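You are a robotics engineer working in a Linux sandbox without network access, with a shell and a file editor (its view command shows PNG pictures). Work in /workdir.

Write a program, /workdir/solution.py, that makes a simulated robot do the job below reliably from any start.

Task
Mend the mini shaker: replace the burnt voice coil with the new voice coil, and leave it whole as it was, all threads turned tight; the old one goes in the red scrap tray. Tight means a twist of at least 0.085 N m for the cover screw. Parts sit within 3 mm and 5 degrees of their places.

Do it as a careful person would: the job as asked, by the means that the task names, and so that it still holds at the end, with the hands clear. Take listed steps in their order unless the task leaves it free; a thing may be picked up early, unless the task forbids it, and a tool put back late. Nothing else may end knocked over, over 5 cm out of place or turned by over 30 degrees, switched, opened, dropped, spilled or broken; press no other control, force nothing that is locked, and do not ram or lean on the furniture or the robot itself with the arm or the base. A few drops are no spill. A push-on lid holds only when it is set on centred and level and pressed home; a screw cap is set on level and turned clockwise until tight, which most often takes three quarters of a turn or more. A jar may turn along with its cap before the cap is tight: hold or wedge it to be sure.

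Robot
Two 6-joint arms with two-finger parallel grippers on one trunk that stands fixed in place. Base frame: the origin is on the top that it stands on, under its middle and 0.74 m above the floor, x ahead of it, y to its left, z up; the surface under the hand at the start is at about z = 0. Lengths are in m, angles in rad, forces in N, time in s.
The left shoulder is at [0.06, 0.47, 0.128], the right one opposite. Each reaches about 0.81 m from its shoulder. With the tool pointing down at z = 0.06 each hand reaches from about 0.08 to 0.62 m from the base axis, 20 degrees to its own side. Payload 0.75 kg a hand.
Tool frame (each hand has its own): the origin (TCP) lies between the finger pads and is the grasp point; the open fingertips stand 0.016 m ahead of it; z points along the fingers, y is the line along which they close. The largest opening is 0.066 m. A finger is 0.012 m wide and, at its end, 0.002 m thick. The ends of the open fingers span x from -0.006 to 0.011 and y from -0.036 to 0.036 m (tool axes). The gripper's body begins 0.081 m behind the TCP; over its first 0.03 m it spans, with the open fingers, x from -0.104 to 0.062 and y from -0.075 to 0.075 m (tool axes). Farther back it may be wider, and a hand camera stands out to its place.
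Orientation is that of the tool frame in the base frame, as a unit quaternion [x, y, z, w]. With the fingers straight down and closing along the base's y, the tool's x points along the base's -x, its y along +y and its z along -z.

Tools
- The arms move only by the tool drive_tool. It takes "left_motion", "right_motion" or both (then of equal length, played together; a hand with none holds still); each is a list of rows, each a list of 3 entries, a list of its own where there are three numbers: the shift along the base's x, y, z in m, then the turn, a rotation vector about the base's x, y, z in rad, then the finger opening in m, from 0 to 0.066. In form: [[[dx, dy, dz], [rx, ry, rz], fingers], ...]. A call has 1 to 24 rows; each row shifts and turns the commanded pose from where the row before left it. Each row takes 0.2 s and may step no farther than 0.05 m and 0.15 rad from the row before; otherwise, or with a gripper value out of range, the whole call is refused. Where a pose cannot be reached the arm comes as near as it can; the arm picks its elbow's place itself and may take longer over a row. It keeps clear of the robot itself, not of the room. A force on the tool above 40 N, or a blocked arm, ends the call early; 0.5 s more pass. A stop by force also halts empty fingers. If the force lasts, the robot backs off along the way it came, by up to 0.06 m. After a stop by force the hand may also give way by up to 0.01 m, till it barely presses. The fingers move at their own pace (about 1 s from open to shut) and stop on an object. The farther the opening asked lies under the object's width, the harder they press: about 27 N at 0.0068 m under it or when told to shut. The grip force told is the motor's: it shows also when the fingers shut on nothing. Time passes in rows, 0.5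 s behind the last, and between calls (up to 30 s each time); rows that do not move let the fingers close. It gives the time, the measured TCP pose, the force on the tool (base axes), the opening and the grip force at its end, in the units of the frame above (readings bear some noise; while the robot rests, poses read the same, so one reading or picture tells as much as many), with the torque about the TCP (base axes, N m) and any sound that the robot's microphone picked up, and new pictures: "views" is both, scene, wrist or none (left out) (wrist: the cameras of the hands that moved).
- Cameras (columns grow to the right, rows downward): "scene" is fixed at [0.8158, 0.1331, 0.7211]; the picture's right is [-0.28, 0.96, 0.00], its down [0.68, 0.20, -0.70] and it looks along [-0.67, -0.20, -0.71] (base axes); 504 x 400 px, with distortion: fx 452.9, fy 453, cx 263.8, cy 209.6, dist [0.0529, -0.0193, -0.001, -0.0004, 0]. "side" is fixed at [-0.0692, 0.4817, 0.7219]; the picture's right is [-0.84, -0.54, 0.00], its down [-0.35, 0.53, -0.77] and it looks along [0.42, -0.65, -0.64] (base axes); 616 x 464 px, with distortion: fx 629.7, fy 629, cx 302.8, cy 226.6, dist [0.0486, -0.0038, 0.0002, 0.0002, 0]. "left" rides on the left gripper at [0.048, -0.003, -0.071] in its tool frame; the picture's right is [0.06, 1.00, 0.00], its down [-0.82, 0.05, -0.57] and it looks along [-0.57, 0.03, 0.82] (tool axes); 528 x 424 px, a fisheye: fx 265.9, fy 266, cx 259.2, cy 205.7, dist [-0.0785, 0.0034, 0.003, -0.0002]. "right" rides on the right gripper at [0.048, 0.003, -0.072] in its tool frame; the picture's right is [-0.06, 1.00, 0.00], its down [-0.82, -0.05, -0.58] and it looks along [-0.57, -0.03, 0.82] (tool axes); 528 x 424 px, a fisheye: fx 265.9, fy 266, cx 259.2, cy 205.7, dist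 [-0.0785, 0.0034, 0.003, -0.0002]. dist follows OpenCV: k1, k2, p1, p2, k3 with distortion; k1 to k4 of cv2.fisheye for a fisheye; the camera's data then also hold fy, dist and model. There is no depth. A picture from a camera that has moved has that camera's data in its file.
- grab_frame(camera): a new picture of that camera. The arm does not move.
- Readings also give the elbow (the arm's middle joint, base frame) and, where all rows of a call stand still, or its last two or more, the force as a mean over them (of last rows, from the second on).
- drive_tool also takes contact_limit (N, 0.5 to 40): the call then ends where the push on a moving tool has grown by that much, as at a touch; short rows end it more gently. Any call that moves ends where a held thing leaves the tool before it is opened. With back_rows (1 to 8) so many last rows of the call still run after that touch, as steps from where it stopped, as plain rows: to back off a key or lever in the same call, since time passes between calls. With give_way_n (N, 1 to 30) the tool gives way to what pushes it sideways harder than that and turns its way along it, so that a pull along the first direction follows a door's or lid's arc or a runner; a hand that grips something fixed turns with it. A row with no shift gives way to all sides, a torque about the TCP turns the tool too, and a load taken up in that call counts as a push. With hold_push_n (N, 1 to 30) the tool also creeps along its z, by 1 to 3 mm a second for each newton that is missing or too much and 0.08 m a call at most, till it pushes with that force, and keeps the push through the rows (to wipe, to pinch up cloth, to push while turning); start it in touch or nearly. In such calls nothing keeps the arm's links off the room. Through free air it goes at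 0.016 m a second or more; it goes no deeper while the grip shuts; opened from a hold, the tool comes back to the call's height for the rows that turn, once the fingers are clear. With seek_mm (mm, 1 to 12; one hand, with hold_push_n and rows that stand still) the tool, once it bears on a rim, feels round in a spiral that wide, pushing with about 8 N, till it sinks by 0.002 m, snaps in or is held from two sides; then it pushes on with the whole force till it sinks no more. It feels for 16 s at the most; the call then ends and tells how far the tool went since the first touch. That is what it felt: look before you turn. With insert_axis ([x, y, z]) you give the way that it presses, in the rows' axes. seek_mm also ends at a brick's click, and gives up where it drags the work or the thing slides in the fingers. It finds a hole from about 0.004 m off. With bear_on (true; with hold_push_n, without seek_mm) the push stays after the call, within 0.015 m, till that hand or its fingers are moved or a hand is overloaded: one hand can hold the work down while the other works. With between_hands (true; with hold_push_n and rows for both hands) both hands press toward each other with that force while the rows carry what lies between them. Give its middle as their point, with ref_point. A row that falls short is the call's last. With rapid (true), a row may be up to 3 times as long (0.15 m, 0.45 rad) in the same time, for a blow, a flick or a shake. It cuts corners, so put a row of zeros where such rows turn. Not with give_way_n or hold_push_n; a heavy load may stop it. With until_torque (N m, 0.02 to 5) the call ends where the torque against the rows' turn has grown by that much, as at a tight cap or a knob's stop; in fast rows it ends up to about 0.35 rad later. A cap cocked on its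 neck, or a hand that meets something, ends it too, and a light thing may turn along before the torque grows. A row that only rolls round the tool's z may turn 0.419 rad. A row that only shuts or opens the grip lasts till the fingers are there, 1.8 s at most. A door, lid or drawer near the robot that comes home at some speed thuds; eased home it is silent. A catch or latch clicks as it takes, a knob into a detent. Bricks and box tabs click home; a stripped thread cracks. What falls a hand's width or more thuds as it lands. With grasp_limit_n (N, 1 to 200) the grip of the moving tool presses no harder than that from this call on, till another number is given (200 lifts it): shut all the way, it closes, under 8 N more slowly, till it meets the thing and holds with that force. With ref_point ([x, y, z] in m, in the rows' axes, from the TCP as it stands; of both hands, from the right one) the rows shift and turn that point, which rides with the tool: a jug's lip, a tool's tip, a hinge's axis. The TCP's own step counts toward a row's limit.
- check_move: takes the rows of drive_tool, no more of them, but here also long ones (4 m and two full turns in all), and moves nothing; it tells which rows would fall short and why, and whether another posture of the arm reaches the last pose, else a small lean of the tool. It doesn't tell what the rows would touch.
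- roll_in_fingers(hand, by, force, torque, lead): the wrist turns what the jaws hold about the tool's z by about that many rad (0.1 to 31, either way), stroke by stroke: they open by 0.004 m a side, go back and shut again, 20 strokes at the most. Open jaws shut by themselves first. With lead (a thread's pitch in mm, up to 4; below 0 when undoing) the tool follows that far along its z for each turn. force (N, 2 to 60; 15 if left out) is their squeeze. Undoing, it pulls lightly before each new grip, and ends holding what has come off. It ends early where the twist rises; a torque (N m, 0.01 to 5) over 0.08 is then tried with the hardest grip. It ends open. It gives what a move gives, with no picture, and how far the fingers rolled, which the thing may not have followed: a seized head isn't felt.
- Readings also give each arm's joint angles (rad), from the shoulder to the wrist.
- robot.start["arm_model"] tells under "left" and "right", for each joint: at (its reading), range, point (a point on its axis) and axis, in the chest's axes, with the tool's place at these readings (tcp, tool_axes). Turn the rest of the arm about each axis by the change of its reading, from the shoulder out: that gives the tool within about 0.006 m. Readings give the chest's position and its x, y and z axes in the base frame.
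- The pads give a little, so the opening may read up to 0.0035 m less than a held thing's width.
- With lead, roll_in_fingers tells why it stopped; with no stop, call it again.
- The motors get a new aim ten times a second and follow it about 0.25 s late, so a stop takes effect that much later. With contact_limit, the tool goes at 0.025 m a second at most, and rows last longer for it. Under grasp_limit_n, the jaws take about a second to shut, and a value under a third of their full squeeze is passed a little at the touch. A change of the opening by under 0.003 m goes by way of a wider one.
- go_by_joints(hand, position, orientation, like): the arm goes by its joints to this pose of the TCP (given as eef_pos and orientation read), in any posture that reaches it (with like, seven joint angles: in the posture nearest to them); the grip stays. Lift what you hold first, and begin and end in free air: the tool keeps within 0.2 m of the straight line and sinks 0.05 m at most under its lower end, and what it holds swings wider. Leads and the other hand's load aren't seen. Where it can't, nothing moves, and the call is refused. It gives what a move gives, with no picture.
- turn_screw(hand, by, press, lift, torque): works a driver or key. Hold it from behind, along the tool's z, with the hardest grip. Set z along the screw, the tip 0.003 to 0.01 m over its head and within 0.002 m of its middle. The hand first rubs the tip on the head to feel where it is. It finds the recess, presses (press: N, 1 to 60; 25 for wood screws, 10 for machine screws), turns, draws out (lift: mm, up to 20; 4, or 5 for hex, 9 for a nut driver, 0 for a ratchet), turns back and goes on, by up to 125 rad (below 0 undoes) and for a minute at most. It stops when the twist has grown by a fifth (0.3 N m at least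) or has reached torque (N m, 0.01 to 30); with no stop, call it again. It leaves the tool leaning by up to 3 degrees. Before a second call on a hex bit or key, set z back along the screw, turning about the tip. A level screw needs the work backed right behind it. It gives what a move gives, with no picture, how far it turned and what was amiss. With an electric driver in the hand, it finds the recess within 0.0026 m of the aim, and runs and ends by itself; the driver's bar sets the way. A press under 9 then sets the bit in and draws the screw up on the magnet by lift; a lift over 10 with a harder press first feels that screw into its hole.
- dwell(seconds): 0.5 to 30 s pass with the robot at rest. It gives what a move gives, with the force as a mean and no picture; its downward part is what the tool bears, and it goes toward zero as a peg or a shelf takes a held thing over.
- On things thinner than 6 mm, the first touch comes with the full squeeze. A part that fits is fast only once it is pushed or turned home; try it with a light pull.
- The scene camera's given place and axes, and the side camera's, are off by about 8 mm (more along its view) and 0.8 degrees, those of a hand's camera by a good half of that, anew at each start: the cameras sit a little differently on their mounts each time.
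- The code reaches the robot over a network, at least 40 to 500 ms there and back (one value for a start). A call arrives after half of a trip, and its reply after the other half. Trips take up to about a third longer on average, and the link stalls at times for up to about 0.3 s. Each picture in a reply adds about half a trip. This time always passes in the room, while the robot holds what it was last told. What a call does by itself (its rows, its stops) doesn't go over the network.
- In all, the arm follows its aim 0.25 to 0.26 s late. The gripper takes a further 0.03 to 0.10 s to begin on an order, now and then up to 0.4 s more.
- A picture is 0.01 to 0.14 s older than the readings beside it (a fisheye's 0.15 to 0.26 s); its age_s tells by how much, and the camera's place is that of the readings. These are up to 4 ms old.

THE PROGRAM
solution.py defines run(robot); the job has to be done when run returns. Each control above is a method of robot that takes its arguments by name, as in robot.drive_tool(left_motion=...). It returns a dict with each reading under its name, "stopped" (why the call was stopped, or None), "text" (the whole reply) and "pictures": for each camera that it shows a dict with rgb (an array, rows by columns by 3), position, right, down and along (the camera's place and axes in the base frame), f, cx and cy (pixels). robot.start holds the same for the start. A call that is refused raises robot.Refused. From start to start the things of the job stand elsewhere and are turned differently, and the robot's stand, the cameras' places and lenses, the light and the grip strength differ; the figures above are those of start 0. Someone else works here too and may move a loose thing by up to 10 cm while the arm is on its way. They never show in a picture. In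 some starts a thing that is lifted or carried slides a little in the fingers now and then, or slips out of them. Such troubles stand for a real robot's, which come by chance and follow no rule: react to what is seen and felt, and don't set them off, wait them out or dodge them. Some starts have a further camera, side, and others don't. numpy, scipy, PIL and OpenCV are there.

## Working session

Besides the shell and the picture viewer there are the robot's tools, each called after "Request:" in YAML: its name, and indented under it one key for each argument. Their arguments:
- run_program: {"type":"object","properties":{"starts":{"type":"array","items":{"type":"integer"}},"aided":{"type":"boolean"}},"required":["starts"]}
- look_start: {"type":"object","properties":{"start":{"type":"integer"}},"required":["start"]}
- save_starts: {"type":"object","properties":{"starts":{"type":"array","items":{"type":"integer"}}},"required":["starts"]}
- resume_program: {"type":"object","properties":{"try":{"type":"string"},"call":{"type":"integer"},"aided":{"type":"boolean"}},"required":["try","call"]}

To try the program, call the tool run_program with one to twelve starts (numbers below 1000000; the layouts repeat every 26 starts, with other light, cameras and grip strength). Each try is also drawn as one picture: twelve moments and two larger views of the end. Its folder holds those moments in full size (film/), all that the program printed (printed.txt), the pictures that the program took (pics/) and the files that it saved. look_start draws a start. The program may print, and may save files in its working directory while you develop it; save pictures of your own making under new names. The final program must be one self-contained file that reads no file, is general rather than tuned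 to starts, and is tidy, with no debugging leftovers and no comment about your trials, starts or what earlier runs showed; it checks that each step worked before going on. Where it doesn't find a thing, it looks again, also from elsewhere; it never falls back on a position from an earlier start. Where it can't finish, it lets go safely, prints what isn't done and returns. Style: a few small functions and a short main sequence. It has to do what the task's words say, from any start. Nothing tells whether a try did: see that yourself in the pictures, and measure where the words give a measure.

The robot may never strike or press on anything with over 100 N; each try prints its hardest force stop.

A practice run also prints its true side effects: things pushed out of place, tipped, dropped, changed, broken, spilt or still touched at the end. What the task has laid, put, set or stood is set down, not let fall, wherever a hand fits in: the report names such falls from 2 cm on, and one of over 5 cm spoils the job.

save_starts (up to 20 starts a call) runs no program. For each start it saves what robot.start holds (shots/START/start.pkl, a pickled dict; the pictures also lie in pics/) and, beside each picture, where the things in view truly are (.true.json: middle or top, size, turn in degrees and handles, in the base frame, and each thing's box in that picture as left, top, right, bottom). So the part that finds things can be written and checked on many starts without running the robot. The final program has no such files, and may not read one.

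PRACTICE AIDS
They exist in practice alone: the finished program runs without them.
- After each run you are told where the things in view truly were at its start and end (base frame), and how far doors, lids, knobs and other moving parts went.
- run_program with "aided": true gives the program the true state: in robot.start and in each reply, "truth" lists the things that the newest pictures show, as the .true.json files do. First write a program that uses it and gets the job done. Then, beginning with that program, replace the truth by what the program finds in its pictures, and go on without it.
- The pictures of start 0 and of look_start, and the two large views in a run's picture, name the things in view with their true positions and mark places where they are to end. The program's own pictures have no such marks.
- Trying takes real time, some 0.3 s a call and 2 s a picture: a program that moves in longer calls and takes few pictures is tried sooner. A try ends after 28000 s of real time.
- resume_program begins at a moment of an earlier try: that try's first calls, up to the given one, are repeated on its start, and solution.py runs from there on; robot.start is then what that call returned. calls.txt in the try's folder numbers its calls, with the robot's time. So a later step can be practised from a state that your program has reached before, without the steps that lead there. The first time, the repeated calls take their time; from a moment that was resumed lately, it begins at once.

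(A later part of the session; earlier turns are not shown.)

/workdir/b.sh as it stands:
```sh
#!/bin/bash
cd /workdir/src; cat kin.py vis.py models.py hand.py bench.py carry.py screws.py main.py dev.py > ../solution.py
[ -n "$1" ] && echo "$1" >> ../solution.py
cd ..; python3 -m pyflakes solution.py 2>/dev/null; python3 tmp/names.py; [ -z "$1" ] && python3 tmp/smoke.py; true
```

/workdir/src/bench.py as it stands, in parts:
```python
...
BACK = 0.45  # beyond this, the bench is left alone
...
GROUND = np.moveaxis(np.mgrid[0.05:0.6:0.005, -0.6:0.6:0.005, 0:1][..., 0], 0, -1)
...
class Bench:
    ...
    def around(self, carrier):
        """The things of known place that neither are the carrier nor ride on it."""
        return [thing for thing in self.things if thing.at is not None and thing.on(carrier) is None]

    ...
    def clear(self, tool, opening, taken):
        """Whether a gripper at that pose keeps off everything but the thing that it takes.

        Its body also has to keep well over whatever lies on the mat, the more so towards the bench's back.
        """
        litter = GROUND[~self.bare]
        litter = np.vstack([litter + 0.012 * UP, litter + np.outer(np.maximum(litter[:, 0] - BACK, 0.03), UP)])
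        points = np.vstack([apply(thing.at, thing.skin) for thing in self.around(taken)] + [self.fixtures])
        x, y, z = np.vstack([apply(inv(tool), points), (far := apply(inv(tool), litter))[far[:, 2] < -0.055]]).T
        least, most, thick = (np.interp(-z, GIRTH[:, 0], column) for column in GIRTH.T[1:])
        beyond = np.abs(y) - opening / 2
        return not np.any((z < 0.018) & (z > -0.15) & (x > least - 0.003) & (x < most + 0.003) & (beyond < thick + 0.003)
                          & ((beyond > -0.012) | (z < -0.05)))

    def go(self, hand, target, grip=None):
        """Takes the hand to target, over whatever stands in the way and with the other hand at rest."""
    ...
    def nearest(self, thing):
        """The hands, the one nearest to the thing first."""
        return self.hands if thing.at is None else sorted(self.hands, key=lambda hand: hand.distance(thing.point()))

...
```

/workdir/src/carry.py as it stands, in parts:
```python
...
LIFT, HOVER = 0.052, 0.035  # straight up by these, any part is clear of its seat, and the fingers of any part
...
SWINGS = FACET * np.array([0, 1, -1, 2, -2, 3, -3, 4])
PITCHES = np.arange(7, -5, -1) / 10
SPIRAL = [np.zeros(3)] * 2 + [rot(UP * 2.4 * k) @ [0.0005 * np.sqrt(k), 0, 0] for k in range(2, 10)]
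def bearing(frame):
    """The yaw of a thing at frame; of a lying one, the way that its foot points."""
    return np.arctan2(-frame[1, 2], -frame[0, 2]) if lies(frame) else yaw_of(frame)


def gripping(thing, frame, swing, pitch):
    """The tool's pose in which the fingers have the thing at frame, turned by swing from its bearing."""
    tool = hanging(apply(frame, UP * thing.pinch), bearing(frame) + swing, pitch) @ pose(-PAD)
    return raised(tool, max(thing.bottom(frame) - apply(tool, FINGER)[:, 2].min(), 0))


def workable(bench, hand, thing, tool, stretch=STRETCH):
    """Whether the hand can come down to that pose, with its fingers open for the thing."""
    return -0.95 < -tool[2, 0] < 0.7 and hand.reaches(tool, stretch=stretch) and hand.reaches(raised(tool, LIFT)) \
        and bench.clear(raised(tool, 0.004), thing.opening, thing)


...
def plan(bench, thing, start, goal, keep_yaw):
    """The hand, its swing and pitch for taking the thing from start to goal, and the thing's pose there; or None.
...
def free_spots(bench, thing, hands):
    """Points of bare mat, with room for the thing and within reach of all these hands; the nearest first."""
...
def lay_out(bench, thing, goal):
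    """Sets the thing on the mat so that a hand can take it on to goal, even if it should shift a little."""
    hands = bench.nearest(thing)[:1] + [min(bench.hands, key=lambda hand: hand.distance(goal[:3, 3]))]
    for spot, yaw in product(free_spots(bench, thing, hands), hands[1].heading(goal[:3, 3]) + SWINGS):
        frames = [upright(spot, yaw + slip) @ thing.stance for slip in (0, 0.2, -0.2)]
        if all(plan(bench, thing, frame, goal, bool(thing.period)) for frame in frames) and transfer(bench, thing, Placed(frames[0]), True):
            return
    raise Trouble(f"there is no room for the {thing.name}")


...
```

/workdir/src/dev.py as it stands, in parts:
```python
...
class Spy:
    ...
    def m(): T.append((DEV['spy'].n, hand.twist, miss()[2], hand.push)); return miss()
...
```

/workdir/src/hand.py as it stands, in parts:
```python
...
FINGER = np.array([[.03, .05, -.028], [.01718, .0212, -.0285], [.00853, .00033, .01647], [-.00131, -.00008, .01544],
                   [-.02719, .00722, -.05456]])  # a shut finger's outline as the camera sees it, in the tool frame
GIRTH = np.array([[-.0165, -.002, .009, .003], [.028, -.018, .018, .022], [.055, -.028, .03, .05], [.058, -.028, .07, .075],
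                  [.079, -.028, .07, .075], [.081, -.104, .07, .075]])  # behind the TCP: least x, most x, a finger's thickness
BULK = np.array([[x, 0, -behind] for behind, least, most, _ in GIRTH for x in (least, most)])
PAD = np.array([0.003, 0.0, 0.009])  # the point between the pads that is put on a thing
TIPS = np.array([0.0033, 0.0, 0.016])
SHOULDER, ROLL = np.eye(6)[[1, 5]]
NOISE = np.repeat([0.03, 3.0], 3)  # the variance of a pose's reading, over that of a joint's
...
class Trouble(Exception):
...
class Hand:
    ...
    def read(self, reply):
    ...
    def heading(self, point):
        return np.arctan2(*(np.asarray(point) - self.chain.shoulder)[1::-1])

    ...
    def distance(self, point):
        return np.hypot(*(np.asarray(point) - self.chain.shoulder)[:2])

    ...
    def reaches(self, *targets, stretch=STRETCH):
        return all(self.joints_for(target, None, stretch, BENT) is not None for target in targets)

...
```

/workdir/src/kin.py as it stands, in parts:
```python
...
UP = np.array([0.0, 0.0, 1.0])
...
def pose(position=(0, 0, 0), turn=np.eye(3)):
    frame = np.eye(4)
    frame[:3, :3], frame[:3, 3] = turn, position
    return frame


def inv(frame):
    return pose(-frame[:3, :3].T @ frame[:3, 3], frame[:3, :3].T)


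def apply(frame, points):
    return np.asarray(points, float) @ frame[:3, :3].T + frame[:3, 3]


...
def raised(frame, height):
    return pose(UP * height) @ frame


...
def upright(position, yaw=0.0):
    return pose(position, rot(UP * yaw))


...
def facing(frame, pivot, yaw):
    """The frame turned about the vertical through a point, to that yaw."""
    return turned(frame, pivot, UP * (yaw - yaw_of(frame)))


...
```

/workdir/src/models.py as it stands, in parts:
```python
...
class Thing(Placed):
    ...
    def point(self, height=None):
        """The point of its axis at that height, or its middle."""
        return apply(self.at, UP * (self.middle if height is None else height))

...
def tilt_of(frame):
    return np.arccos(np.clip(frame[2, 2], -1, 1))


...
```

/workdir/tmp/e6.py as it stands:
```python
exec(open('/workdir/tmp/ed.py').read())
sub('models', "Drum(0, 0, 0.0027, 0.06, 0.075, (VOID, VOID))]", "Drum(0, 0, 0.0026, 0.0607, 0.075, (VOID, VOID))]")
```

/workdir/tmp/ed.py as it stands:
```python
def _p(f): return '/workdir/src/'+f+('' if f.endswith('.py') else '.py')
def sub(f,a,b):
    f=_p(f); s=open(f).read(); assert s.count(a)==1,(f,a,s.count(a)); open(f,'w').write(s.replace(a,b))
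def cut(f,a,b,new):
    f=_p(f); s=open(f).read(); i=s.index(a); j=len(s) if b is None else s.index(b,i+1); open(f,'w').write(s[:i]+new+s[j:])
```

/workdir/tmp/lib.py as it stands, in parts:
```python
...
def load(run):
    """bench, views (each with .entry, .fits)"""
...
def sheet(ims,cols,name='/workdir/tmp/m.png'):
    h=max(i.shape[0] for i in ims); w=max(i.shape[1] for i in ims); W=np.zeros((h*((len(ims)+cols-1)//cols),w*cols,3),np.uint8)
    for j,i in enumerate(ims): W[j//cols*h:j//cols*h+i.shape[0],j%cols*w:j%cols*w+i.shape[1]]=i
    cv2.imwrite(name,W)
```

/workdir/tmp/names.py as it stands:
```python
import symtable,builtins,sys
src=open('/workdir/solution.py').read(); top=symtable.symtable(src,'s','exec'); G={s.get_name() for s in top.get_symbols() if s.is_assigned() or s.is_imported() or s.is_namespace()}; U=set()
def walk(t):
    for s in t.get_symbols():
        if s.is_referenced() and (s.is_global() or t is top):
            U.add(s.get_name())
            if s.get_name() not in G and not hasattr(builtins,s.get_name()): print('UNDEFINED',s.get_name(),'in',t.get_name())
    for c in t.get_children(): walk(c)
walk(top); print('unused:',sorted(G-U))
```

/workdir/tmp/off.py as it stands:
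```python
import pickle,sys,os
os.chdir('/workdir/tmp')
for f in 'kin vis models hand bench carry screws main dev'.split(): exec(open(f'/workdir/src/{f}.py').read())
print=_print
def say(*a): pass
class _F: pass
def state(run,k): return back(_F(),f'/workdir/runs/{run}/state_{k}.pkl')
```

```bash
cd /workdir && cat > tmp/e7.py <<'EOF'
exec(open('/workdir/tmp/ed.py').read())
sub('carry', '''    hands = bench.nearest(thing)[:1] + [min(''', '''    if not plan(bench, thing, thing.at, thing.at, True):
        raise Trouble(f"the fingers can't get at the {thing.name}")
    hands = bench.nearest(thing)[:1] + [min(''')
EOF
python tmp/e7.py; grep -H KEPT runs/041_start5[458]/say.txt | grep -E "KEPT (7|6)"; cat > tmp/p2.py <<'EOF'
exec(open('/workdir/tmp/off.py').read())
import time
for run in ('041_start54','041_start55','041_start58'):
    b=state(run,7); s=b.new_coil; print(run,'shaker',b.shaker.point().round(3),'coil',s.point().round(3),'bearing %.0f tilt %.0f'%(np.degrees(bearing(s.at)),np.degrees(tilt_of(s.at))))
    goal=b.shaker.at
    t=time.process_time(); w=plan(b,s,s.at,goal,False); t1=time.process_time()-t
    r='direct %s %s'%(w[0].side,np.round(w[1:3],2)) if w else None
    if not w:
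        t=time.process_time()
        def transfer(bench,thing,place,keep_yaw=False):
            w=plan(bench,thing,thing.at,place.at,keep_yaw)
            if w: DEV['w']=w
            return bool(w)
        try: lay_out(b,s,goal); w=DEV['w']; r='via %s %s to %s bearing %.0f'%(w[0].side,np.round(w[1:3],2),apply(w[3],UP*s.middle).round(2),np.degrees(bearing(w[3]))); w=plan(b,s,w[3],goal,False); r+=' then %s %s'%(w[0].side,np.round(w[1:3],2))
        except Trouble as e: r=str(e)
        r+=' (%.1f s)'%(time.process_time()-t)
    print('  %.1f s'%t1,r)
EOF
python tmp/p2.py
```

```text
runs/041_start54/say.txt:[262 462] KEPT 6 262
runs/041_start54/say.txt:[297 517] KEPT 7 297
runs/041_start55/say.txt:[298 476] KEPT 6 298
runs/041_start55/say.txt:[332 520] KEPT 7 332
runs/041_start58/say.txt:[283 547] KEPT 6 283
runs/041_start58/say.txt:[315 599] KEPT 7 315
041_start54 shaker [ 0.31 -0.1   0.04] coil [ 0.22 -0.28  0.01] bearing -10 tilt 103
  0.0 s direct right [0.  0.6]
041_start55 shaker [ 0.31 -0.11  0.04] coil [ 0.31 -0.18  0.01] bearing -84 tilt 94
  0.5 s via right [3.14 0.2 ] to [ 0.18 -0.29  0.01] bearing -79 then right [0.  0.6] (11.6 s)
041_start58 shaker [ 0.38 -0.18  0.04] coil [ 0.2  -0.32  0.01] bearing -4 tilt 102
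  0.3 s there is no room for the new coil (64.0 s)
```

```bash
cd /workdir && cat > tmp/p3.py <<'EOF'
exec(open('/workdir/tmp/off.py').read())
for run in ('041_start54','041_start55','041_start58'):
    b=state(run,7); s=b.new_coil; print(run,'shaker',b.shaker.point().round(3),'coil',s.point().round(3))
    goal=b.shaker.at; start=upright(s.point()*[1,1,0],0)@s.lying
    for hand in b.hands:
      for p in (.75,.7,.6):
        hold=inv(gripping(s,start,0,p))@start; tool=goal@inv(hold); e=apply(goal,UP*s.middle); row=''
        for sw in np.radians(np.arange(-180,180,10)):
            t=facing(tool,e,hand.heading(e)+sw)
            row+='.' if not hand.reaches(t) else 'r' if not hand.reaches(raised(t,LIFT)) else 'c' if not b.clear(raised(t,.004),s.opening,s) else 'Y'
        print('  ',hand.side.ljust(5),p,row)
EOF
python tmp/p3.py; grep -n "def hanging" -A8 src/kin.py; grep -n "def facing" -A6 src/kin.py
```

```text
041_start54 shaker [ 0.31 -0.1   0.04] coil [ 0.22 -0.28  0.01]
   right 0.75 .rYYYYYYYYYYr...........rYYYYYYYYYYr
   right 0.7 .YYYYYYYYcccr...........rYYYYYYYYYYY
   right 0.6 .cYYYYcccccc.............YYYYcYYYYYY
   left  0.75 ..YYYYYY......................YYYYY.
   left  0.7 ..YYYYYY......................YYYYY.
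   left  0.6 .YYYYcY.......................ccYYYr
041_start55 shaker [ 0.31 -0.11  0.04] coil [ 0.31 -0.18  0.01]
   right 0.75 .rYYYYYYYYYYYr.........rYYcYYYYYYYYr
   right 0.7 .YYYYYYYYccYY...........YccYYYYYYYYY
   right 0.6 .cccccccccccr...........rcccccYYcccc
   left  0.75 ..YYYYYr.....................rYYYcY.
   left  0.7 ..cYYYYr.....................rrYYcc.
   left  0.6 .rccccrr.....................rrccccr
041_start58 shaker [ 0.38 -0.18  0.04] coil [ 0.2  -0.32  0.01]
   right 0.75 .rYYYYcccccccr.........rYYYcYYYYYYYY
   right 0.7 .YYYYYccccccc...........ccccYYYYYYYY
   right 0.6 .cccccccccccr...........rccccccYcccc
   left  0.75 ..cYr............................rYY
   left  0.7 ..cYY...........................rrc.
   left  0.6 ..ccr...........................rrc.
60:def hanging(position, yaw=0.0, pitch=0.0):
61-    """A tool pose with the fingers down; pitch swings the fingertips away from the camera's side."""
62-    return pose(position, rot(UP * yaw) @ rot([0, np.pi - pitch, 0]))
63-
64-
65-def yaw_of(frame):
66-    return np.arctan2(-frame[0, 1], frame[1, 1])
67-
68-
69:def facing(frame, pivot, yaw):
70-    """The frame turned about the vertical through a point, to that yaw."""
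71-    return turned(frame, pivot, UP * (yaw - yaw_of(frame)))
72-
73-
74-def wrap(angle, period=2 * np.pi):
75-    return (angle + period / 2) % period - period / 2
```

```bash
cd /workdir && cat > tmp/p4.py <<'EOF'
exec(open('/workdir/tmp/off.py').read())
b=state('041_start58',7); s=b.new_coil; goal=b.shaker.at
for t in b.things: print(t.name, None if t.at is None else t.point().round(3))
for hand in b.hands:
  for sw in (0,np.pi):
    print(hand.side,sw,''.join('.' if not hand.reaches(t) else 'r' if not hand.reaches(raised(t,LIFT)) else 'c' if not b.clear(raised(t,.004),s.opening,s) else 'Y' for t in [gripping(s,s.at,sw,p) for p in PITCHES]))
hands = b.nearest(s)[:1] + [min(b.hands, key=lambda hand: hand.distance(goal[:3, 3]))]
for spot in free_spots(b,s,hands):
    hand=hands[1]; row=''
    for yaw in hand.heading(goal[:3,3])+np.radians(np.arange(-180,180,15)):
        t=gripping(s,upright(spot,yaw)@s.stance,0,.7)
        row+='.' if not hand.reaches(t) else 'r' if not hand.reaches(raised(t,LIFT)) else 'c' if not b.clear(raised(t,.004),s.opening,s) else 'Y'
    print(spot[:2].round(3),row)
im=np.uint8(b.bare*255)[::-1,::-1]; cv2.imwrite('/workdir/tmp/m.png',cv2.resize(im,None,fx=4,fy=4,interpolation=0))
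EOF
python tmp/p4.py
```

```text
shaker [ 0.38 -0.18  0.04]
cover [ 0.19 -0.16  0.01]
flexure ring [ 0.26 -0.25  0.01]
burnt coil [0.32 0.01 0.03]
new coil [ 0.2  -0.32  0.01]
scrap tray [0.32 0.01 0.01]
hex key [ 0.37 -0.4   0.06]
key's holder [ 0.37 -0.4   0.02]
cover screw [ 0.17 -0.12  0.01]
cover screw [ 0.21 -0.2   0.01]
right 0 ccccccccYYcc
right 3.141592653589793 ccYccccccccc
left 0 ............
left 3.141592653589793 ............
[ 0.17 -0.27] c.ccccccccccc..ccccccccc
[ 0.24 -0.39] cccccccccc...ccccccccc..
[ 0.14 -0.3 ] c..cccccccYcc..Ycccccccc
[ 0.26 -0.46] ccccccccc..cccccccccc..c
[ 0.23 -0.42] ccccccccc...ccccccccc...
[ 0.2 -0.4] .ccccccccc...ccccccccc..
[ 0.17 -0.36] ..ccccccccc...ccccccccc.
[ 0.21 -0.46] ccccccccc...cccccccc....
[ 0.14 -0.34] ...ccccccccc...ccccccccc
[0.2  0.12] cc.ccccc..............cc
[0.24 0.13] ccccccc...............cc
[0.23 0.17] ccccccc................c
[0.28 0.15] cccccc................cc
[0.26 0.18] cccccc.................c
[0.14 0.19] ccccccc................r
[0.19 0.18] ccccccr................c
[0.33 0.15] cccccc.................c
[0.41 0.11] ccccc.................cc
[0.23 0.2 ] cccccr..................
[0.37 0.14] ccccc..................c
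[0.3  0.18] ccccc..................r
[0.17 0.22] cccccc..................
[0.35 0.18] cccc....................
[0.41 0.15] cccc...................r
[0.26 0.23] .ccc....................
[0.2  0.24] .cccr...................
[0.14 0.25] .rccc...................
[0.3  0.23] .rc.....................
[0.4  0.19] .rr.....................
[0.34 0.22] ........................
```

View /workdir/tmp/m.png

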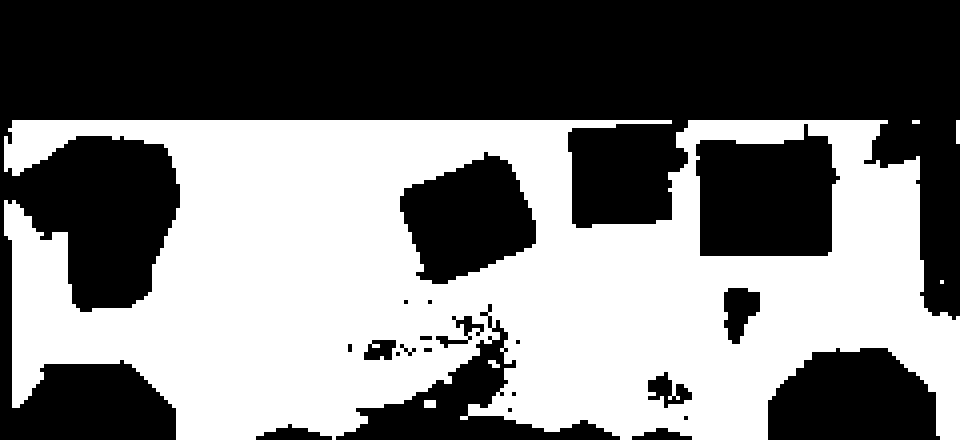

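```bash
cd /workdir && cat > tmp/p5.py <<'EOF'
exec(open('/workdir/tmp/off.py').read())
def why(self, tool, opening, taken):
    litter = GROUND[~self.bare]
    sets={t.name:apply(t.at,t.skin) for t in self.around(taken)}; sets['fix']=self.fixtures; sets['lit12']=litter+.012*UP; sets['lit30']=litter + np.outer(np.maximum(litter[:, 0] - BACK, 0.03), UP)
    for k,P in sets.items():
        x,y,z=apply(inv(tool),P).T
        least, most, thick = (np.interp(-z, GIRTH[:, 0], column) for column in GIRTH.T[1:])
        beyond = np.abs(y) - opening / 2
        hit=(z < (0.018 if k[:3]!='lit' else -.055)) & (z > -0.15) & (x > least - 0.003) & (x < most + 0.003) & (beyond < thick + 0.003) & ((beyond > -0.012) | (z < -0.05))
        if hit.any(): print('    ',k,hit.sum(),P[hit].mean(0).round(3),'tool',np.c_[x,y,z][hit].mean(0).round(3))
if __name__=='__main__':
  b=state('041_start58',7); s=b.new_coil; goal=b.shaker.at
  for p in (.7,.3,0):
    t=gripping(s,s.at,0,p); print(p,t[:3,3].round(3)); why(b,raised(t,.004),s.opening,s)
  for yaw in (0,1,2):
    t=gripping(s,upright([.24,.13,0],yaw)@s.stance,0,.7); print(yaw,t[:3,3].round(3)); why(b,raised(t,.004),s.opening,s)
EOF
python tmp/p5.py
```

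```text
0.7 [ 0.19 -0.32  0.02]
     fix 42 [ 0.09 -0.39  0.09] tool [ 0.03 -0.08 -0.11]
     lit30 59 [ 0.1  -0.32  0.03] tool [ 0.07 -0.01 -0.06]
0.3 [ 0.19 -0.32  0.02]
     fix 21 [ 0.11 -0.39  0.11] tool [ 0.05 -0.08 -0.11]
0 [ 0.2  -0.32  0.02]
     fix 6 [ 0.12 -0.4   0.12] tool [ 0.07 -0.09 -0.1 ]
0 [0.26 0.13 0.02]
     scrap tray 11 [0.35 0.07 0.03] tool [ 0.07  0.06 -0.06]
     lit30 57 [0.34 0.07 0.03] tool [ 0.06  0.06 -0.06]
1 [0.25 0.14 0.02]
2 [0.23 0.14 0.02]
```

```bash
cd /workdir && python - <<'EOF'
from PIL import Image
a=Image.open('start0/pics/000_scene.png').convert('RGB'); b=Image.open('start0/pics/000_side.png').convert('RGB')
W=Image.new('RGB',(1800,760)); W.paste(a.resize((907,720)),(0,0)); W.paste(b.resize((893,673)),(907,0)); W.save('tmp/m.png')
EOF
```

```text
(no output)
```

View /workdir/tmp/m.png

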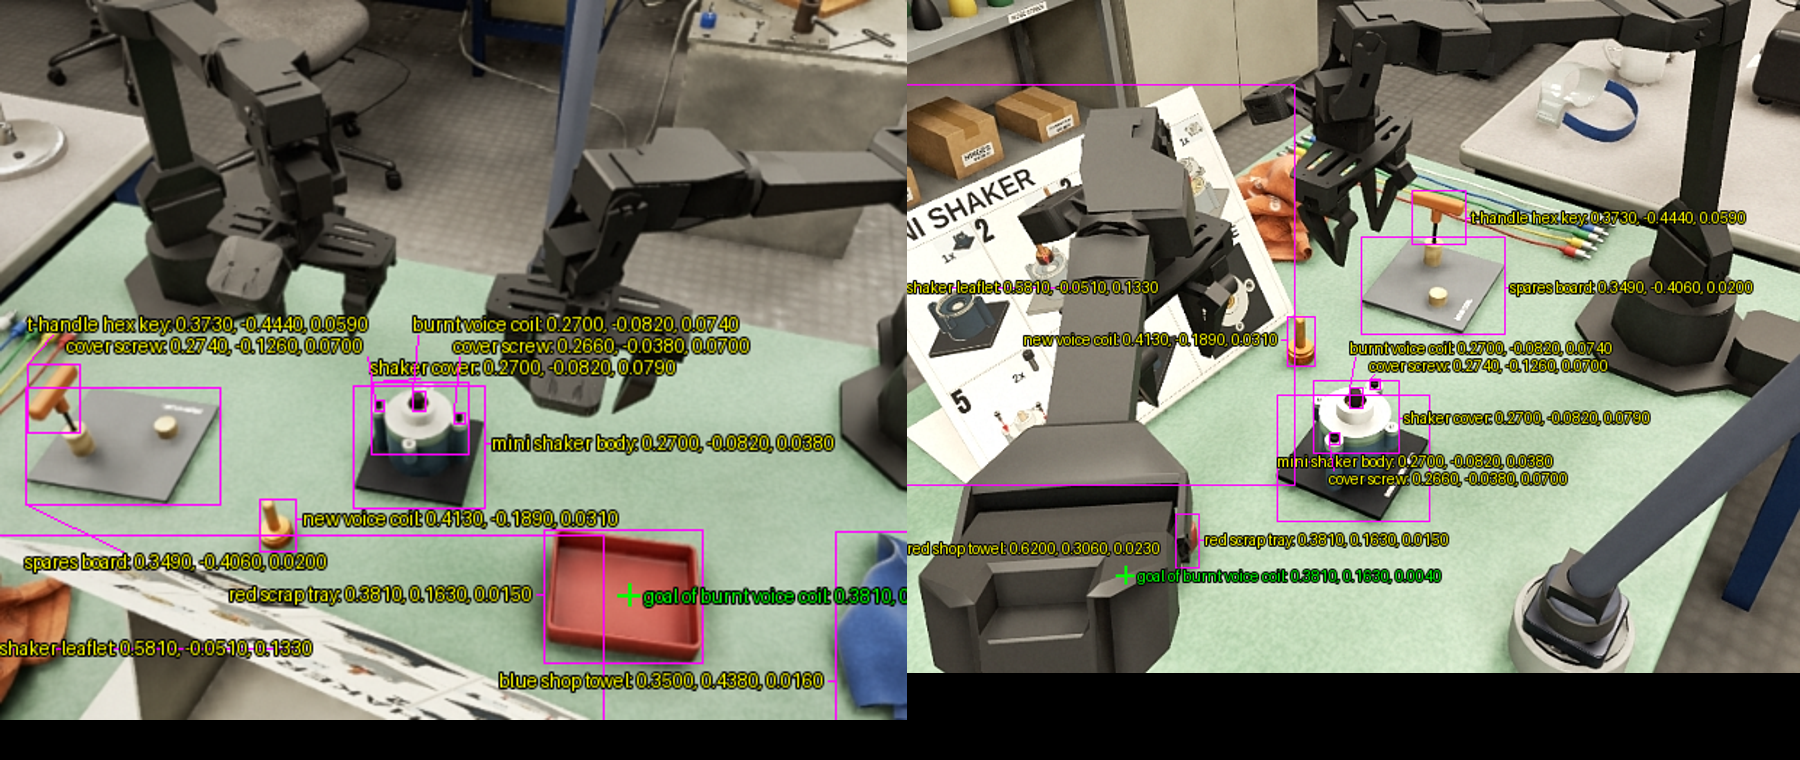

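```bash
cd /workdir && cat > tmp/g1.py <<'EOF'
exec(open('/workdir/tmp/lib.py').read())
B=np.array([[[-.03, -.075, -.111], [.062, .075, -.081]],[[-.104, -.03, -.15], [-.03, .03, -.081]],[[.03, -.025, -.085], [.065, .025, -.058]]])
ims=[]
for k in (0,2,4,6,8,10,12,14,16,18):
  st=pickle.load(open(f'/workdir/shots/{k}/start.pkl','rb'))
  if 'side' not in st['pictures']: continue
  for cam,side in (('scene','right'),('side','right'),('scene','left')):
    p=st['pictures'][cam]; T=pose(st[side+'_eef_pos'],Rotation.from_quat(st[side+'_orientation']).as_matrix())
    R=np.c_[p['right'],p['down'],p['along']]; sc=4
    im=cv2.resize(np.ascontiguousarray(p['rgb'][:,:,::-1]),None,fx=sc,fy=sc,interpolation=cv2.INTER_CUBIC); im=np.uint8((im/255)**.55*255)
    def px(P): c=(apply(T,P)-p['position'])@R; return (c[...,:2]/c[...,2:]*p['f']+[p['cx'],p['cy']])*sc
    for (lo,hi),col in zip(B,((0,255,0),(0,0,255),(255,0,0))):
        C=np.array([[(lo,hi)[i>>a&1][a] for a in range(3)] for i in range(8)]); U=px(C).round().astype(int)
        for i in range(8):
            for a in range(3):
                if not i>>a&1: cv2.line(im,tuple(U[i]),tuple(U[i|1<<a]),col,1)
    c=px(np.array([0,0,-.07])).round().astype(int); im=cv2.copyMakeBorder(im,400,400,400,400,0); ims.append(im[c[1]+100:c[1]+700,c[0]+100:c[0]+700])
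  if len(ims)>=6: break
sheet(ims,3)
EOF
python tmp/g1.py
```

```text
(no output)
```

View /workdir/tmp/m.png

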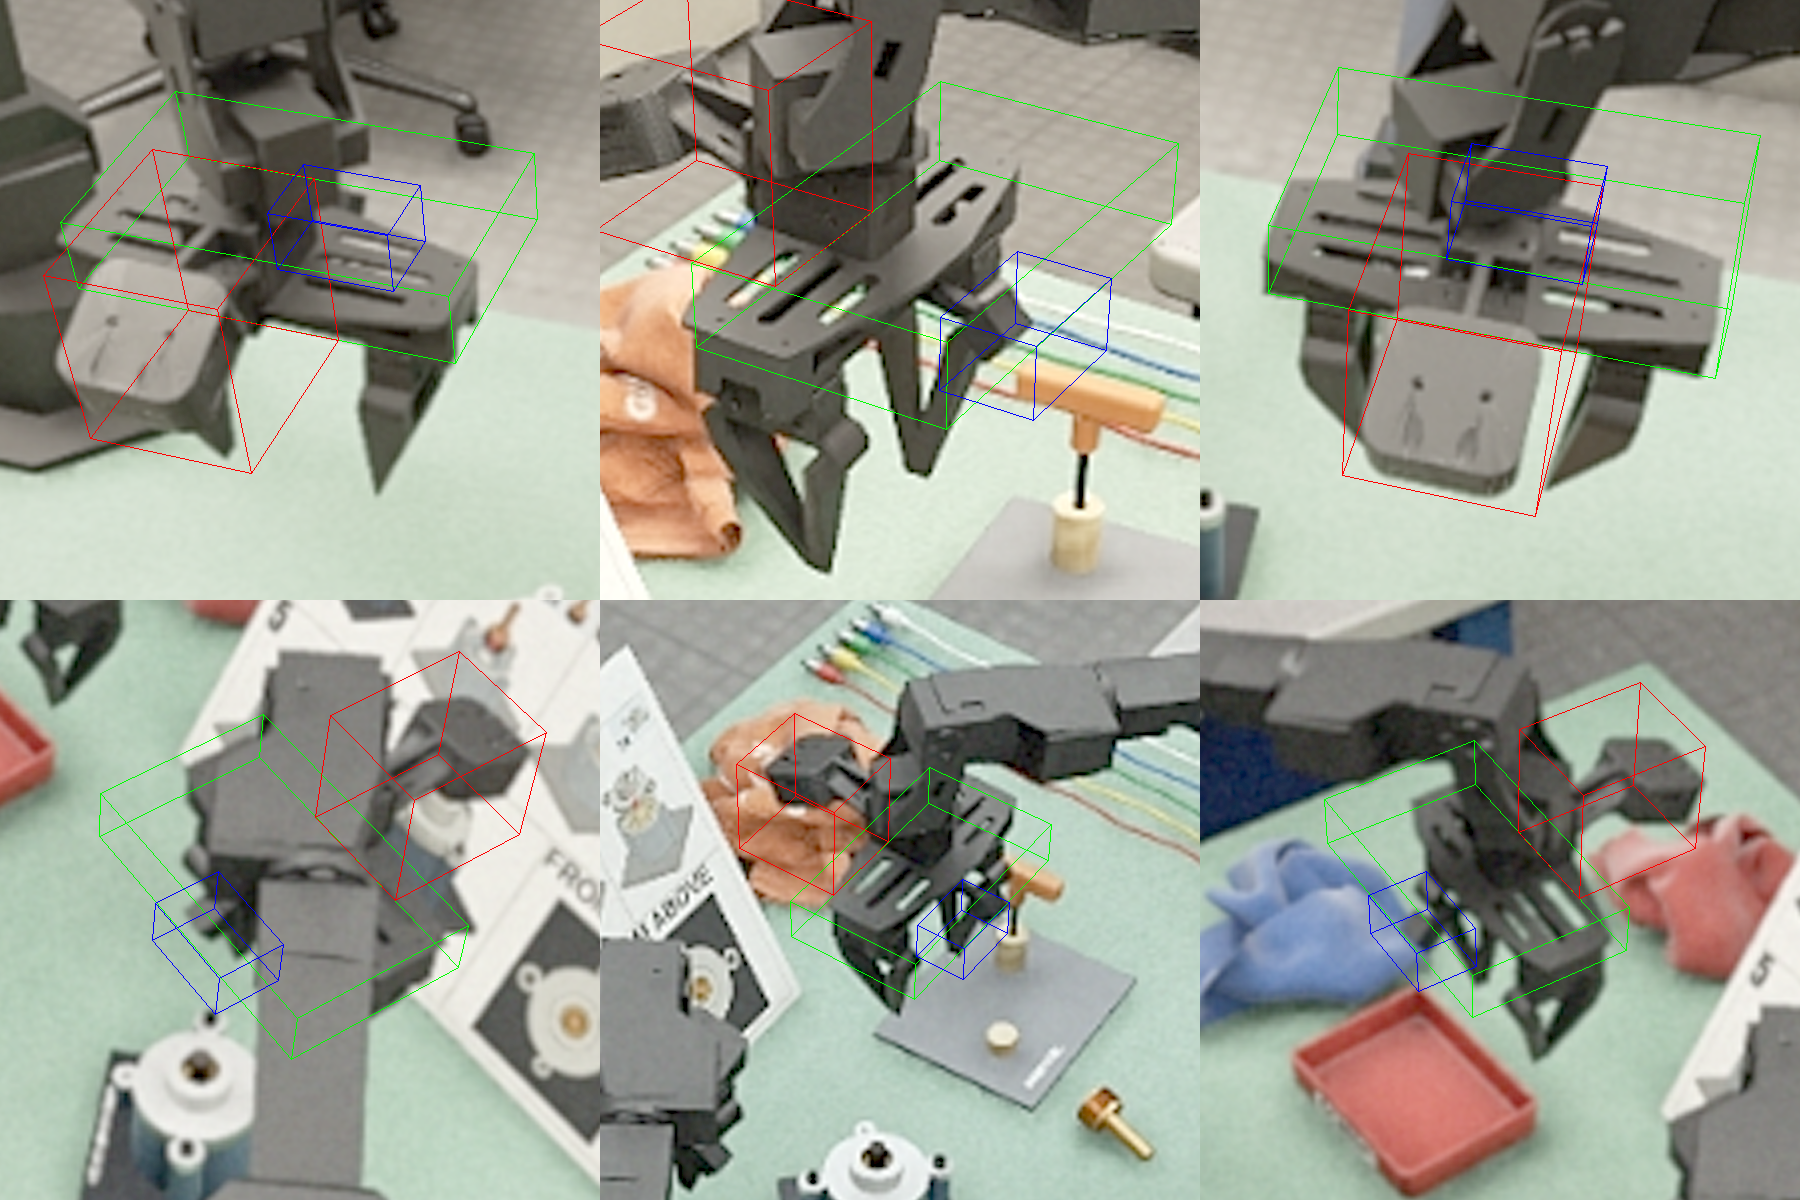

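```bash
cd /workdir && cat > tmp/e8.py <<'EOF'
exec(open('/workdir/tmp/ed.py').read())
cut('hand', "GIRTH = ", "PAD = ", '''GIRTH = np.array([[-.0165, -.002, .009, .003], [.028, -.018, .018, .022],
                  [.06, -.028, .03, .045]])  # a finger, so far behind the TCP: its least x, most x and thickness
BOXES = np.array([[[-.03, -.075, -.095], [.03, .075, -.06]], [[-.104, -.028, -.15], [.03, .028, -.081]],
                  [[0, -.02, -.1], [.065, .02, -.058]]])  # the fingers' rail, the wrist with its bracket, and the camera
BULK = np.vstack([FINGER[2:4]] + [[x, 0, z] for box in BOXES for x in box[:, 0] for z in box[:, 2]])
''')
cut('bench', "        points = np.vstack([apply(thing.at, thing.skin) for thing in self.around(taken)]", "    def go(", '''        points = apply(inv(tool), np.vstack([apply(thing.at, thing.skin) for thing in self.around(taken)] + [self.fixtures]))
        near = np.vstack([points, apply(inv(tool), litter)])
        near = near[np.abs(near).max(-1) < 0.16, None]
        x, y, z = points[np.abs(points[:, 2] + 0.021) < 0.039].T
        least, most, thick = (np.interp(-z, GIRTH[:, 0], column) for column in GIRTH.T[1:])
        beyond = np.abs(y) - opening / 2
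        return not (((near > BOXES[:, 0] - 0.004) & (near < BOXES[:, 1] + 0.004)).all(-1).any()
                    or np.any((x > least - 0.003) & (x < most + 0.003) & (beyond > -0.012) & (beyond < thick + 0.003)))

''')
sub('carry', "PITCHES = np.arange(7, -5, -1) / 10", "PITCHES = np.arange(8, -5, -1) / 10")
sub('carry', "return -0.95 < -tool[2, 0] < 0.7 and", "return -0.95 < -tool[2, 0] < 0.73 and")
EOF
cat tmp/ed.py; python tmp/e8.py && ./b.sh | head -1; python tmp/p2.py
```

```text
def _p(f): return '/workdir/src/'+f+('' if f.endswith('.py') else '.py')
def sub(f,a,b):
    f=_p(f); s=open(f).read(); assert s.count(a)==1,(f,a,s.count(a)); open(f,'w').write(s.replace(a,b))
def cut(f,a,b,new):
    f=_p(f); s=open(f).read(); i=s.index(a); j=len(s) if b is None else s.index(b,i+1); open(f,'w').write(s[:i]+new+s[j:])
unused: ['DOWEL_Y', 'last', 'omit', 'resume', 'truth']
041_start54 shaker [ 0.31 -0.1   0.04] coil [ 0.22 -0.28  0.01] bearing -10 tilt 103
  0.0 s direct right [0.  0.7]
041_start55 shaker [ 0.31 -0.11  0.04] coil [ 0.31 -0.18  0.01] bearing -84 tilt 94
  0.5 s via right [ 0.  -0.1] to [ 0.4  -0.27  0.01] bearing -79 then right [0.  0.7] (5.7 s)
041_start58 shaker [ 0.38 -0.18  0.04] coil [ 0.2  -0.32  0.01] bearing -4 tilt 102
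  0.1 s direct right [0.  0.6]Exception ignored on flushing sys.stdout:
BrokenPipeError: [Errno 32] Broken pipe
```

```bash
cd /workdir && ./b.sh "last(7); run = resume('041_start54', 7)" >/dev/null
```

```text
(no output)
```

Request:
resume_program:
  try: "041_start54"
  call: 297

```text
start 54: the program ran to its end; ended at 623 s after 63 calls; force stops 0; side effects: none; picture: runs/046_start54/film.png
truly, at the start (base frame, m): mini shaker body middle [0.306, -0.099, 0.038], turned -134.0 degrees; new voice coil middle [0.218, -0.283, 0.012], turned 170.0 degrees; flexure ring middle [0.306, -0.099, 0.072], turned -134.0 degrees; shaker cover middle [0.306, -0.099, 0.079], turned -134.0 degrees; cover screw middle [0.337, -0.067, 0.07], turned -134.0 degrees; cover screw middle [0.276, -0.131, 0.07], turned -134.0 degrees; burnt voice coil middle [0.306, -0.099, 0.074], turned -134.0 degrees; red scrap tray top [0.342, 0.258, 0.004], turned -86.0 degrees; t-handle hex key middle [0.379, -0.379, 0.059], turned 4.0 degrees; red scrap tray middle [0.342, 0.258, 0.015], turned -86.0 degrees; shaker leaflet middle [0.58, -0.046, 0.133], turned -88.0 degrees; spares board middle [0.357, -0.34, 0.02], turned -86.0 degrees; red shop towel middle [0.62, 0.306, 0.023], its own corners [[0.692, 0.294, 0.011], [0.677, 0.224, 0.001], [0.648, 0.249, 0.02], [0.576, 0.405, 0.001]], 21% lying open; blue shop towel middle [0.35, 0.438, 0.016], its own corners [[0.361, 0.476, 0.001], [0.429, 0.432, 0.019], [0.403, 0.453, 0.019], [0.229, 0.484, 0.001]], 29% lying open
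truly, at the end (base frame, m): mini shaker body middle [0.306, -0.099, 0.038], turned -134.0 degrees; new voice coil middle [0.307, -0.098, 0.074], turned 146.0 degrees; flexure ring middle [0.195, 0.023, 0.01], turned -115.0 degrees; shaker cover middle [0.141, -0.187, 0.012], turned -116.0 degrees; cover screw middle [0.161, -0.147, 0.011], turned 50.0 degrees; cover screw middle [0.122, -0.226, 0.011], turned 99.0 degrees; burnt voice coil middle [0.344, 0.26, 0.035], turned -103.0 degrees; red scrap tray top [0.342, 0.258, 0.004], turned -86.0 degrees; t-handle hex key middle [0.379, -0.379, 0.059], turned 4.0 degrees; blue shop towel middle [0.35, 0.438, 0.016], its own corners [[0.361, 0.476, 0.001], [0.429, 0.432, 0.019], [0.403, 0.453, 0.019], [0.229, 0.484, 0.001]], 29% lying open; red plug middle [0.219, -0.572, 0.007], turned 90.0 degrees; spares board middle [0.357, -0.34, 0.02], turned -86.0 degrees; yellow plug middle [0.219, -0.596, 0.007], turned 90.0 degrees; red scrap tray middle [0.342, 0.258, 0.015], turned -86.0 degrees; green plug middle [0.219, -0.62, 0.007], turned 90.0 degrees; blue plug middle [0.219, -0.64, 0.007], turned -90.0 degrees
The shaker is mended.
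```

```bash
cd /workdir; cut -c1-170 runs/046_start54/say.txt | tail -45; cat tmp/sh.py
```

```text
[0 0] STEP 7 bring
[5 526]   fit new coil 0.87 at [ 224.4 -282.2   15. ] yaw 167 tilt 107.9 moved [ 1.2  2.2  2.3 -0.7 -4.7 -0.7]
[5 526] sits new coil -> False
[5 526] plan new coil -> ('right', array([0. , 0.7]), 'to', array([310., -98.,   0.]), 'yaw -29')
[8 531]   fit shaker 0.91 at [310.9 -98.4  37.3] yaw 46 tilt 0.1 moved [ 0.5 -0.1 -0.8 -0.  -0.3  0. ]
[11 535]   fit new coil 0.88 at [ 224.2 -282.    14.4] yaw 168 tilt 106.7 moved [-0.2  0.2 -0.6  0.1  1.2  0.3]
[16 547]   fit new coil 0.74 at [ 222.7 -279.8   12.7] yaw 169 tilt 101.9 moved [-1.4  2.2 -1.7  0.6  4.7  1.1]
[24 559] lowered from [0.7 1.9 4. ] miss [ 0.9 -0.8 -0.2] F 9
[29 565]   fit new coil 0.69 at [ 223.6 -278.6   63.8] yaw 170 tilt 98.1 moved [ 0.4  0.1 -1.4  0.6  3.7  0.1]
[29 565] pick new coil -> None
[34 577]   fit new coil 0.86 at [309.2 -99.  123.7] yaw -30 tilt 2.7 moved [-1.1  1.   0.3  2.1  2.3 -0.2]
[34 577]   fit shaker 0.83 at [309.3 -96.8  39.5] yaw 47 tilt 0.5 moved [-1.6  1.7  2.2 -0.2  0.5  0.2]
[36 580]   fit new coil 0.82 at [312.1 -98.6  96. ] yaw -29 tilt 0.5 moved [-0.1  0.   0.2 -0.1 -0.1  0. ]
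[36 580]   fit shaker 0.49 at [308.9 -96.3  39. ] yaw 47 tilt 0.5 moved [-0.4  0.4 -0.5 -0.1 -0.1  0.3]
[52 604] lowered from [ 0.3  0.2 18.5] miss [ 0.6  0.4 -1.5] F 7
[54 604]   fit new coil 0.95 at [309.9 -95.8  72.6] yaw -29 tilt 0.7 moved [-0.  -0.  -0.  -0.1 -0.   0. ]
[54 604]   fit shaker 0.61 at [309.3 -96.5  38.1] yaw 46 tilt 0.4 moved [ 0.4 -0.2 -0.9  0.1 -0.1 -0.5]
[54 604] sink new coil -> None
[57 609]   fit new coil 0.80 at [310.  -96.2  71.4] yaw -29 tilt 0.4 moved [ 0.1 -0.5 -1.3  0.3 -0.1  0. ]
[57 609]   fit shaker 0.79 at [309.1 -96.4  38. ] yaw 47 tilt 0.2 moved [-0.2  0.1 -0.   0.2 -0.4  0.2]
[57 609] sits new coil -> True
[57 609] KEPT 8 354
[57 609] STEP 15 withdraw
[60 614] recover -> None
[63 623] PRINT The shaker is mended.
[63 623] END cpu 3
exec(open('/workdir/tmp/lib.py').read())
# sh.py half scale run:n[:thing] ... : best fit of that thing (default: the last fitted) in that look
half=int(sys.argv[1]) or None; sc=float(sys.argv[2]); ims=[]; C={}
for a in sys.argv[3:]:
    run,n,*t=a.split(':'); 
    if run not in C: C[run]=load(run)
    b,V=C[run]; v=[v for v in V if v.n<=int(n)][-1]
    if not v.fits: ims.append(draw(v,sc=sc if half is None else 2*half*sc/528)); continue
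    i=int(t[0]) if t else v.fits[-1]['thing']
    ims.append(showfit(b,v,max((f for f in v.fits if f['thing']==i),key=lambda f:f['share']),half,sc))
sheet(ims,min(4,len(ims)))
```

```bash
cd /workdir; ./b.sh "last(11); run = resume('045_start74', 10)" >/dev/null
```

```text
(no output)
```

Request:
resume_program:
  try: "045_start74"
  call: 491

```text
start 74: the program ran to its end; ended at 1702 s after 468 calls; force stops 0; side effects: none; picture: runs/047_start74/film.png
truly, at the start (base frame, m): mini shaker body middle [0.216, -0.008, 0.038], turned -49.0 degrees; new voice coil middle [0.171, -0.324, 0.031], turned -127.0 degrees; flexure ring middle [0.216, -0.008, 0.072], turned -49.0 degrees; shaker cover middle [0.216, -0.008, 0.079], turned -49.0 degrees; cover screw middle [0.187, 0.025, 0.07], turned -49.0 degrees; cover screw middle [0.245, -0.041, 0.07], turned -49.0 degrees; burnt voice coil middle [0.216, -0.008, 0.074], turned -49.0 degrees; red scrap tray top [0.361, 0.217, 0.004], turned -81.0 degrees; red scrap tray middle [0.361, 0.217, 0.015], turned -81.0 degrees; shaker leaflet middle [0.56, -0.092, 0.133], turned -91.0 degrees; t-handle hex key middle [0.352, -0.364, 0.059], turned -13.0 degrees; blue shop towel middle [0.3, 0.438, 0.016], its own corners [[0.311, 0.476, 0.001], [0.379, 0.433, 0.019], [0.353, 0.453, 0.019], [0.179, 0.484, 0.001]], 29% lying open; red shop towel middle [0.57, 0.306, 0.023], its own corners [[0.642, 0.294, 0.011], [0.627, 0.224, 0.001], [0.598, 0.249, 0.02], [0.526, 0.405, 0.001]], 21% lying open; spares board middle [0.342, -0.32, 0.02], turned -103.0 degrees; orange t-shirt middle [0.571, -0.427, 0.03], its own corners (two of the hem, then the upper outer ends) [[0.539, -0.438,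 0.009], [0.564, -0.445, 0.001], [0.629, -0.513, 0.001], [0.544, -0.327, 0.002]], the middle of its top edge [0.614, -0.41, 0.002], 22% lying open
truly, at the end (base frame, m): mini shaker body middle [0.216, -0.008, 0.038], turned -49.0 degrees; new voice coil middle [0.217, -0.008, 0.074], turned -105.0 degrees; flexure ring middle [0.217, -0.007, 0.072], turned -50.0 degrees; shaker cover middle [0.217, -0.008, 0.079], turned -49.0 degrees; cover screw middle [0.151, 0.14, 0.004], turned -179.0 degrees; cover screw middle [0.229, -0.034, 0.079], turned -88.0 degrees; burnt voice coil middle [0.362, 0.212, 0.035], turned -19.0 degrees; red scrap tray top [0.361, 0.217, 0.004], turned -81.0 degrees; t-handle hex key middle [0.352, -0.364, 0.059], turned -13.0 degrees; blue shop towel middle [0.3, 0.438, 0.016], its own corners [[0.311, 0.476, 0.001], [0.379, 0.433, 0.019], [0.353, 0.453, 0.019], [0.179, 0.484, 0.001]], 29% lying open; spares board middle [0.342, -0.32, 0.02], turned -103.0 degrees; red plug middle [0.169, -0.572, 0.007], turned 90.0 degrees; yellow plug middle [0.169, -0.596, 0.007], turned 90.0 degrees; green plug middle [0.169, -0.62, 0.007], turned 90.0 degrees; blue plug middle [0.169, -0.64, 0.007], turned -90.0 degrees; red scrap tray middle [0.361, 0.217, 0.015], turned -81.0 degrees
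Not done: running the first screw in, running the second screw in, tightening the first screw, tightening the second screw, putting the key back.
```

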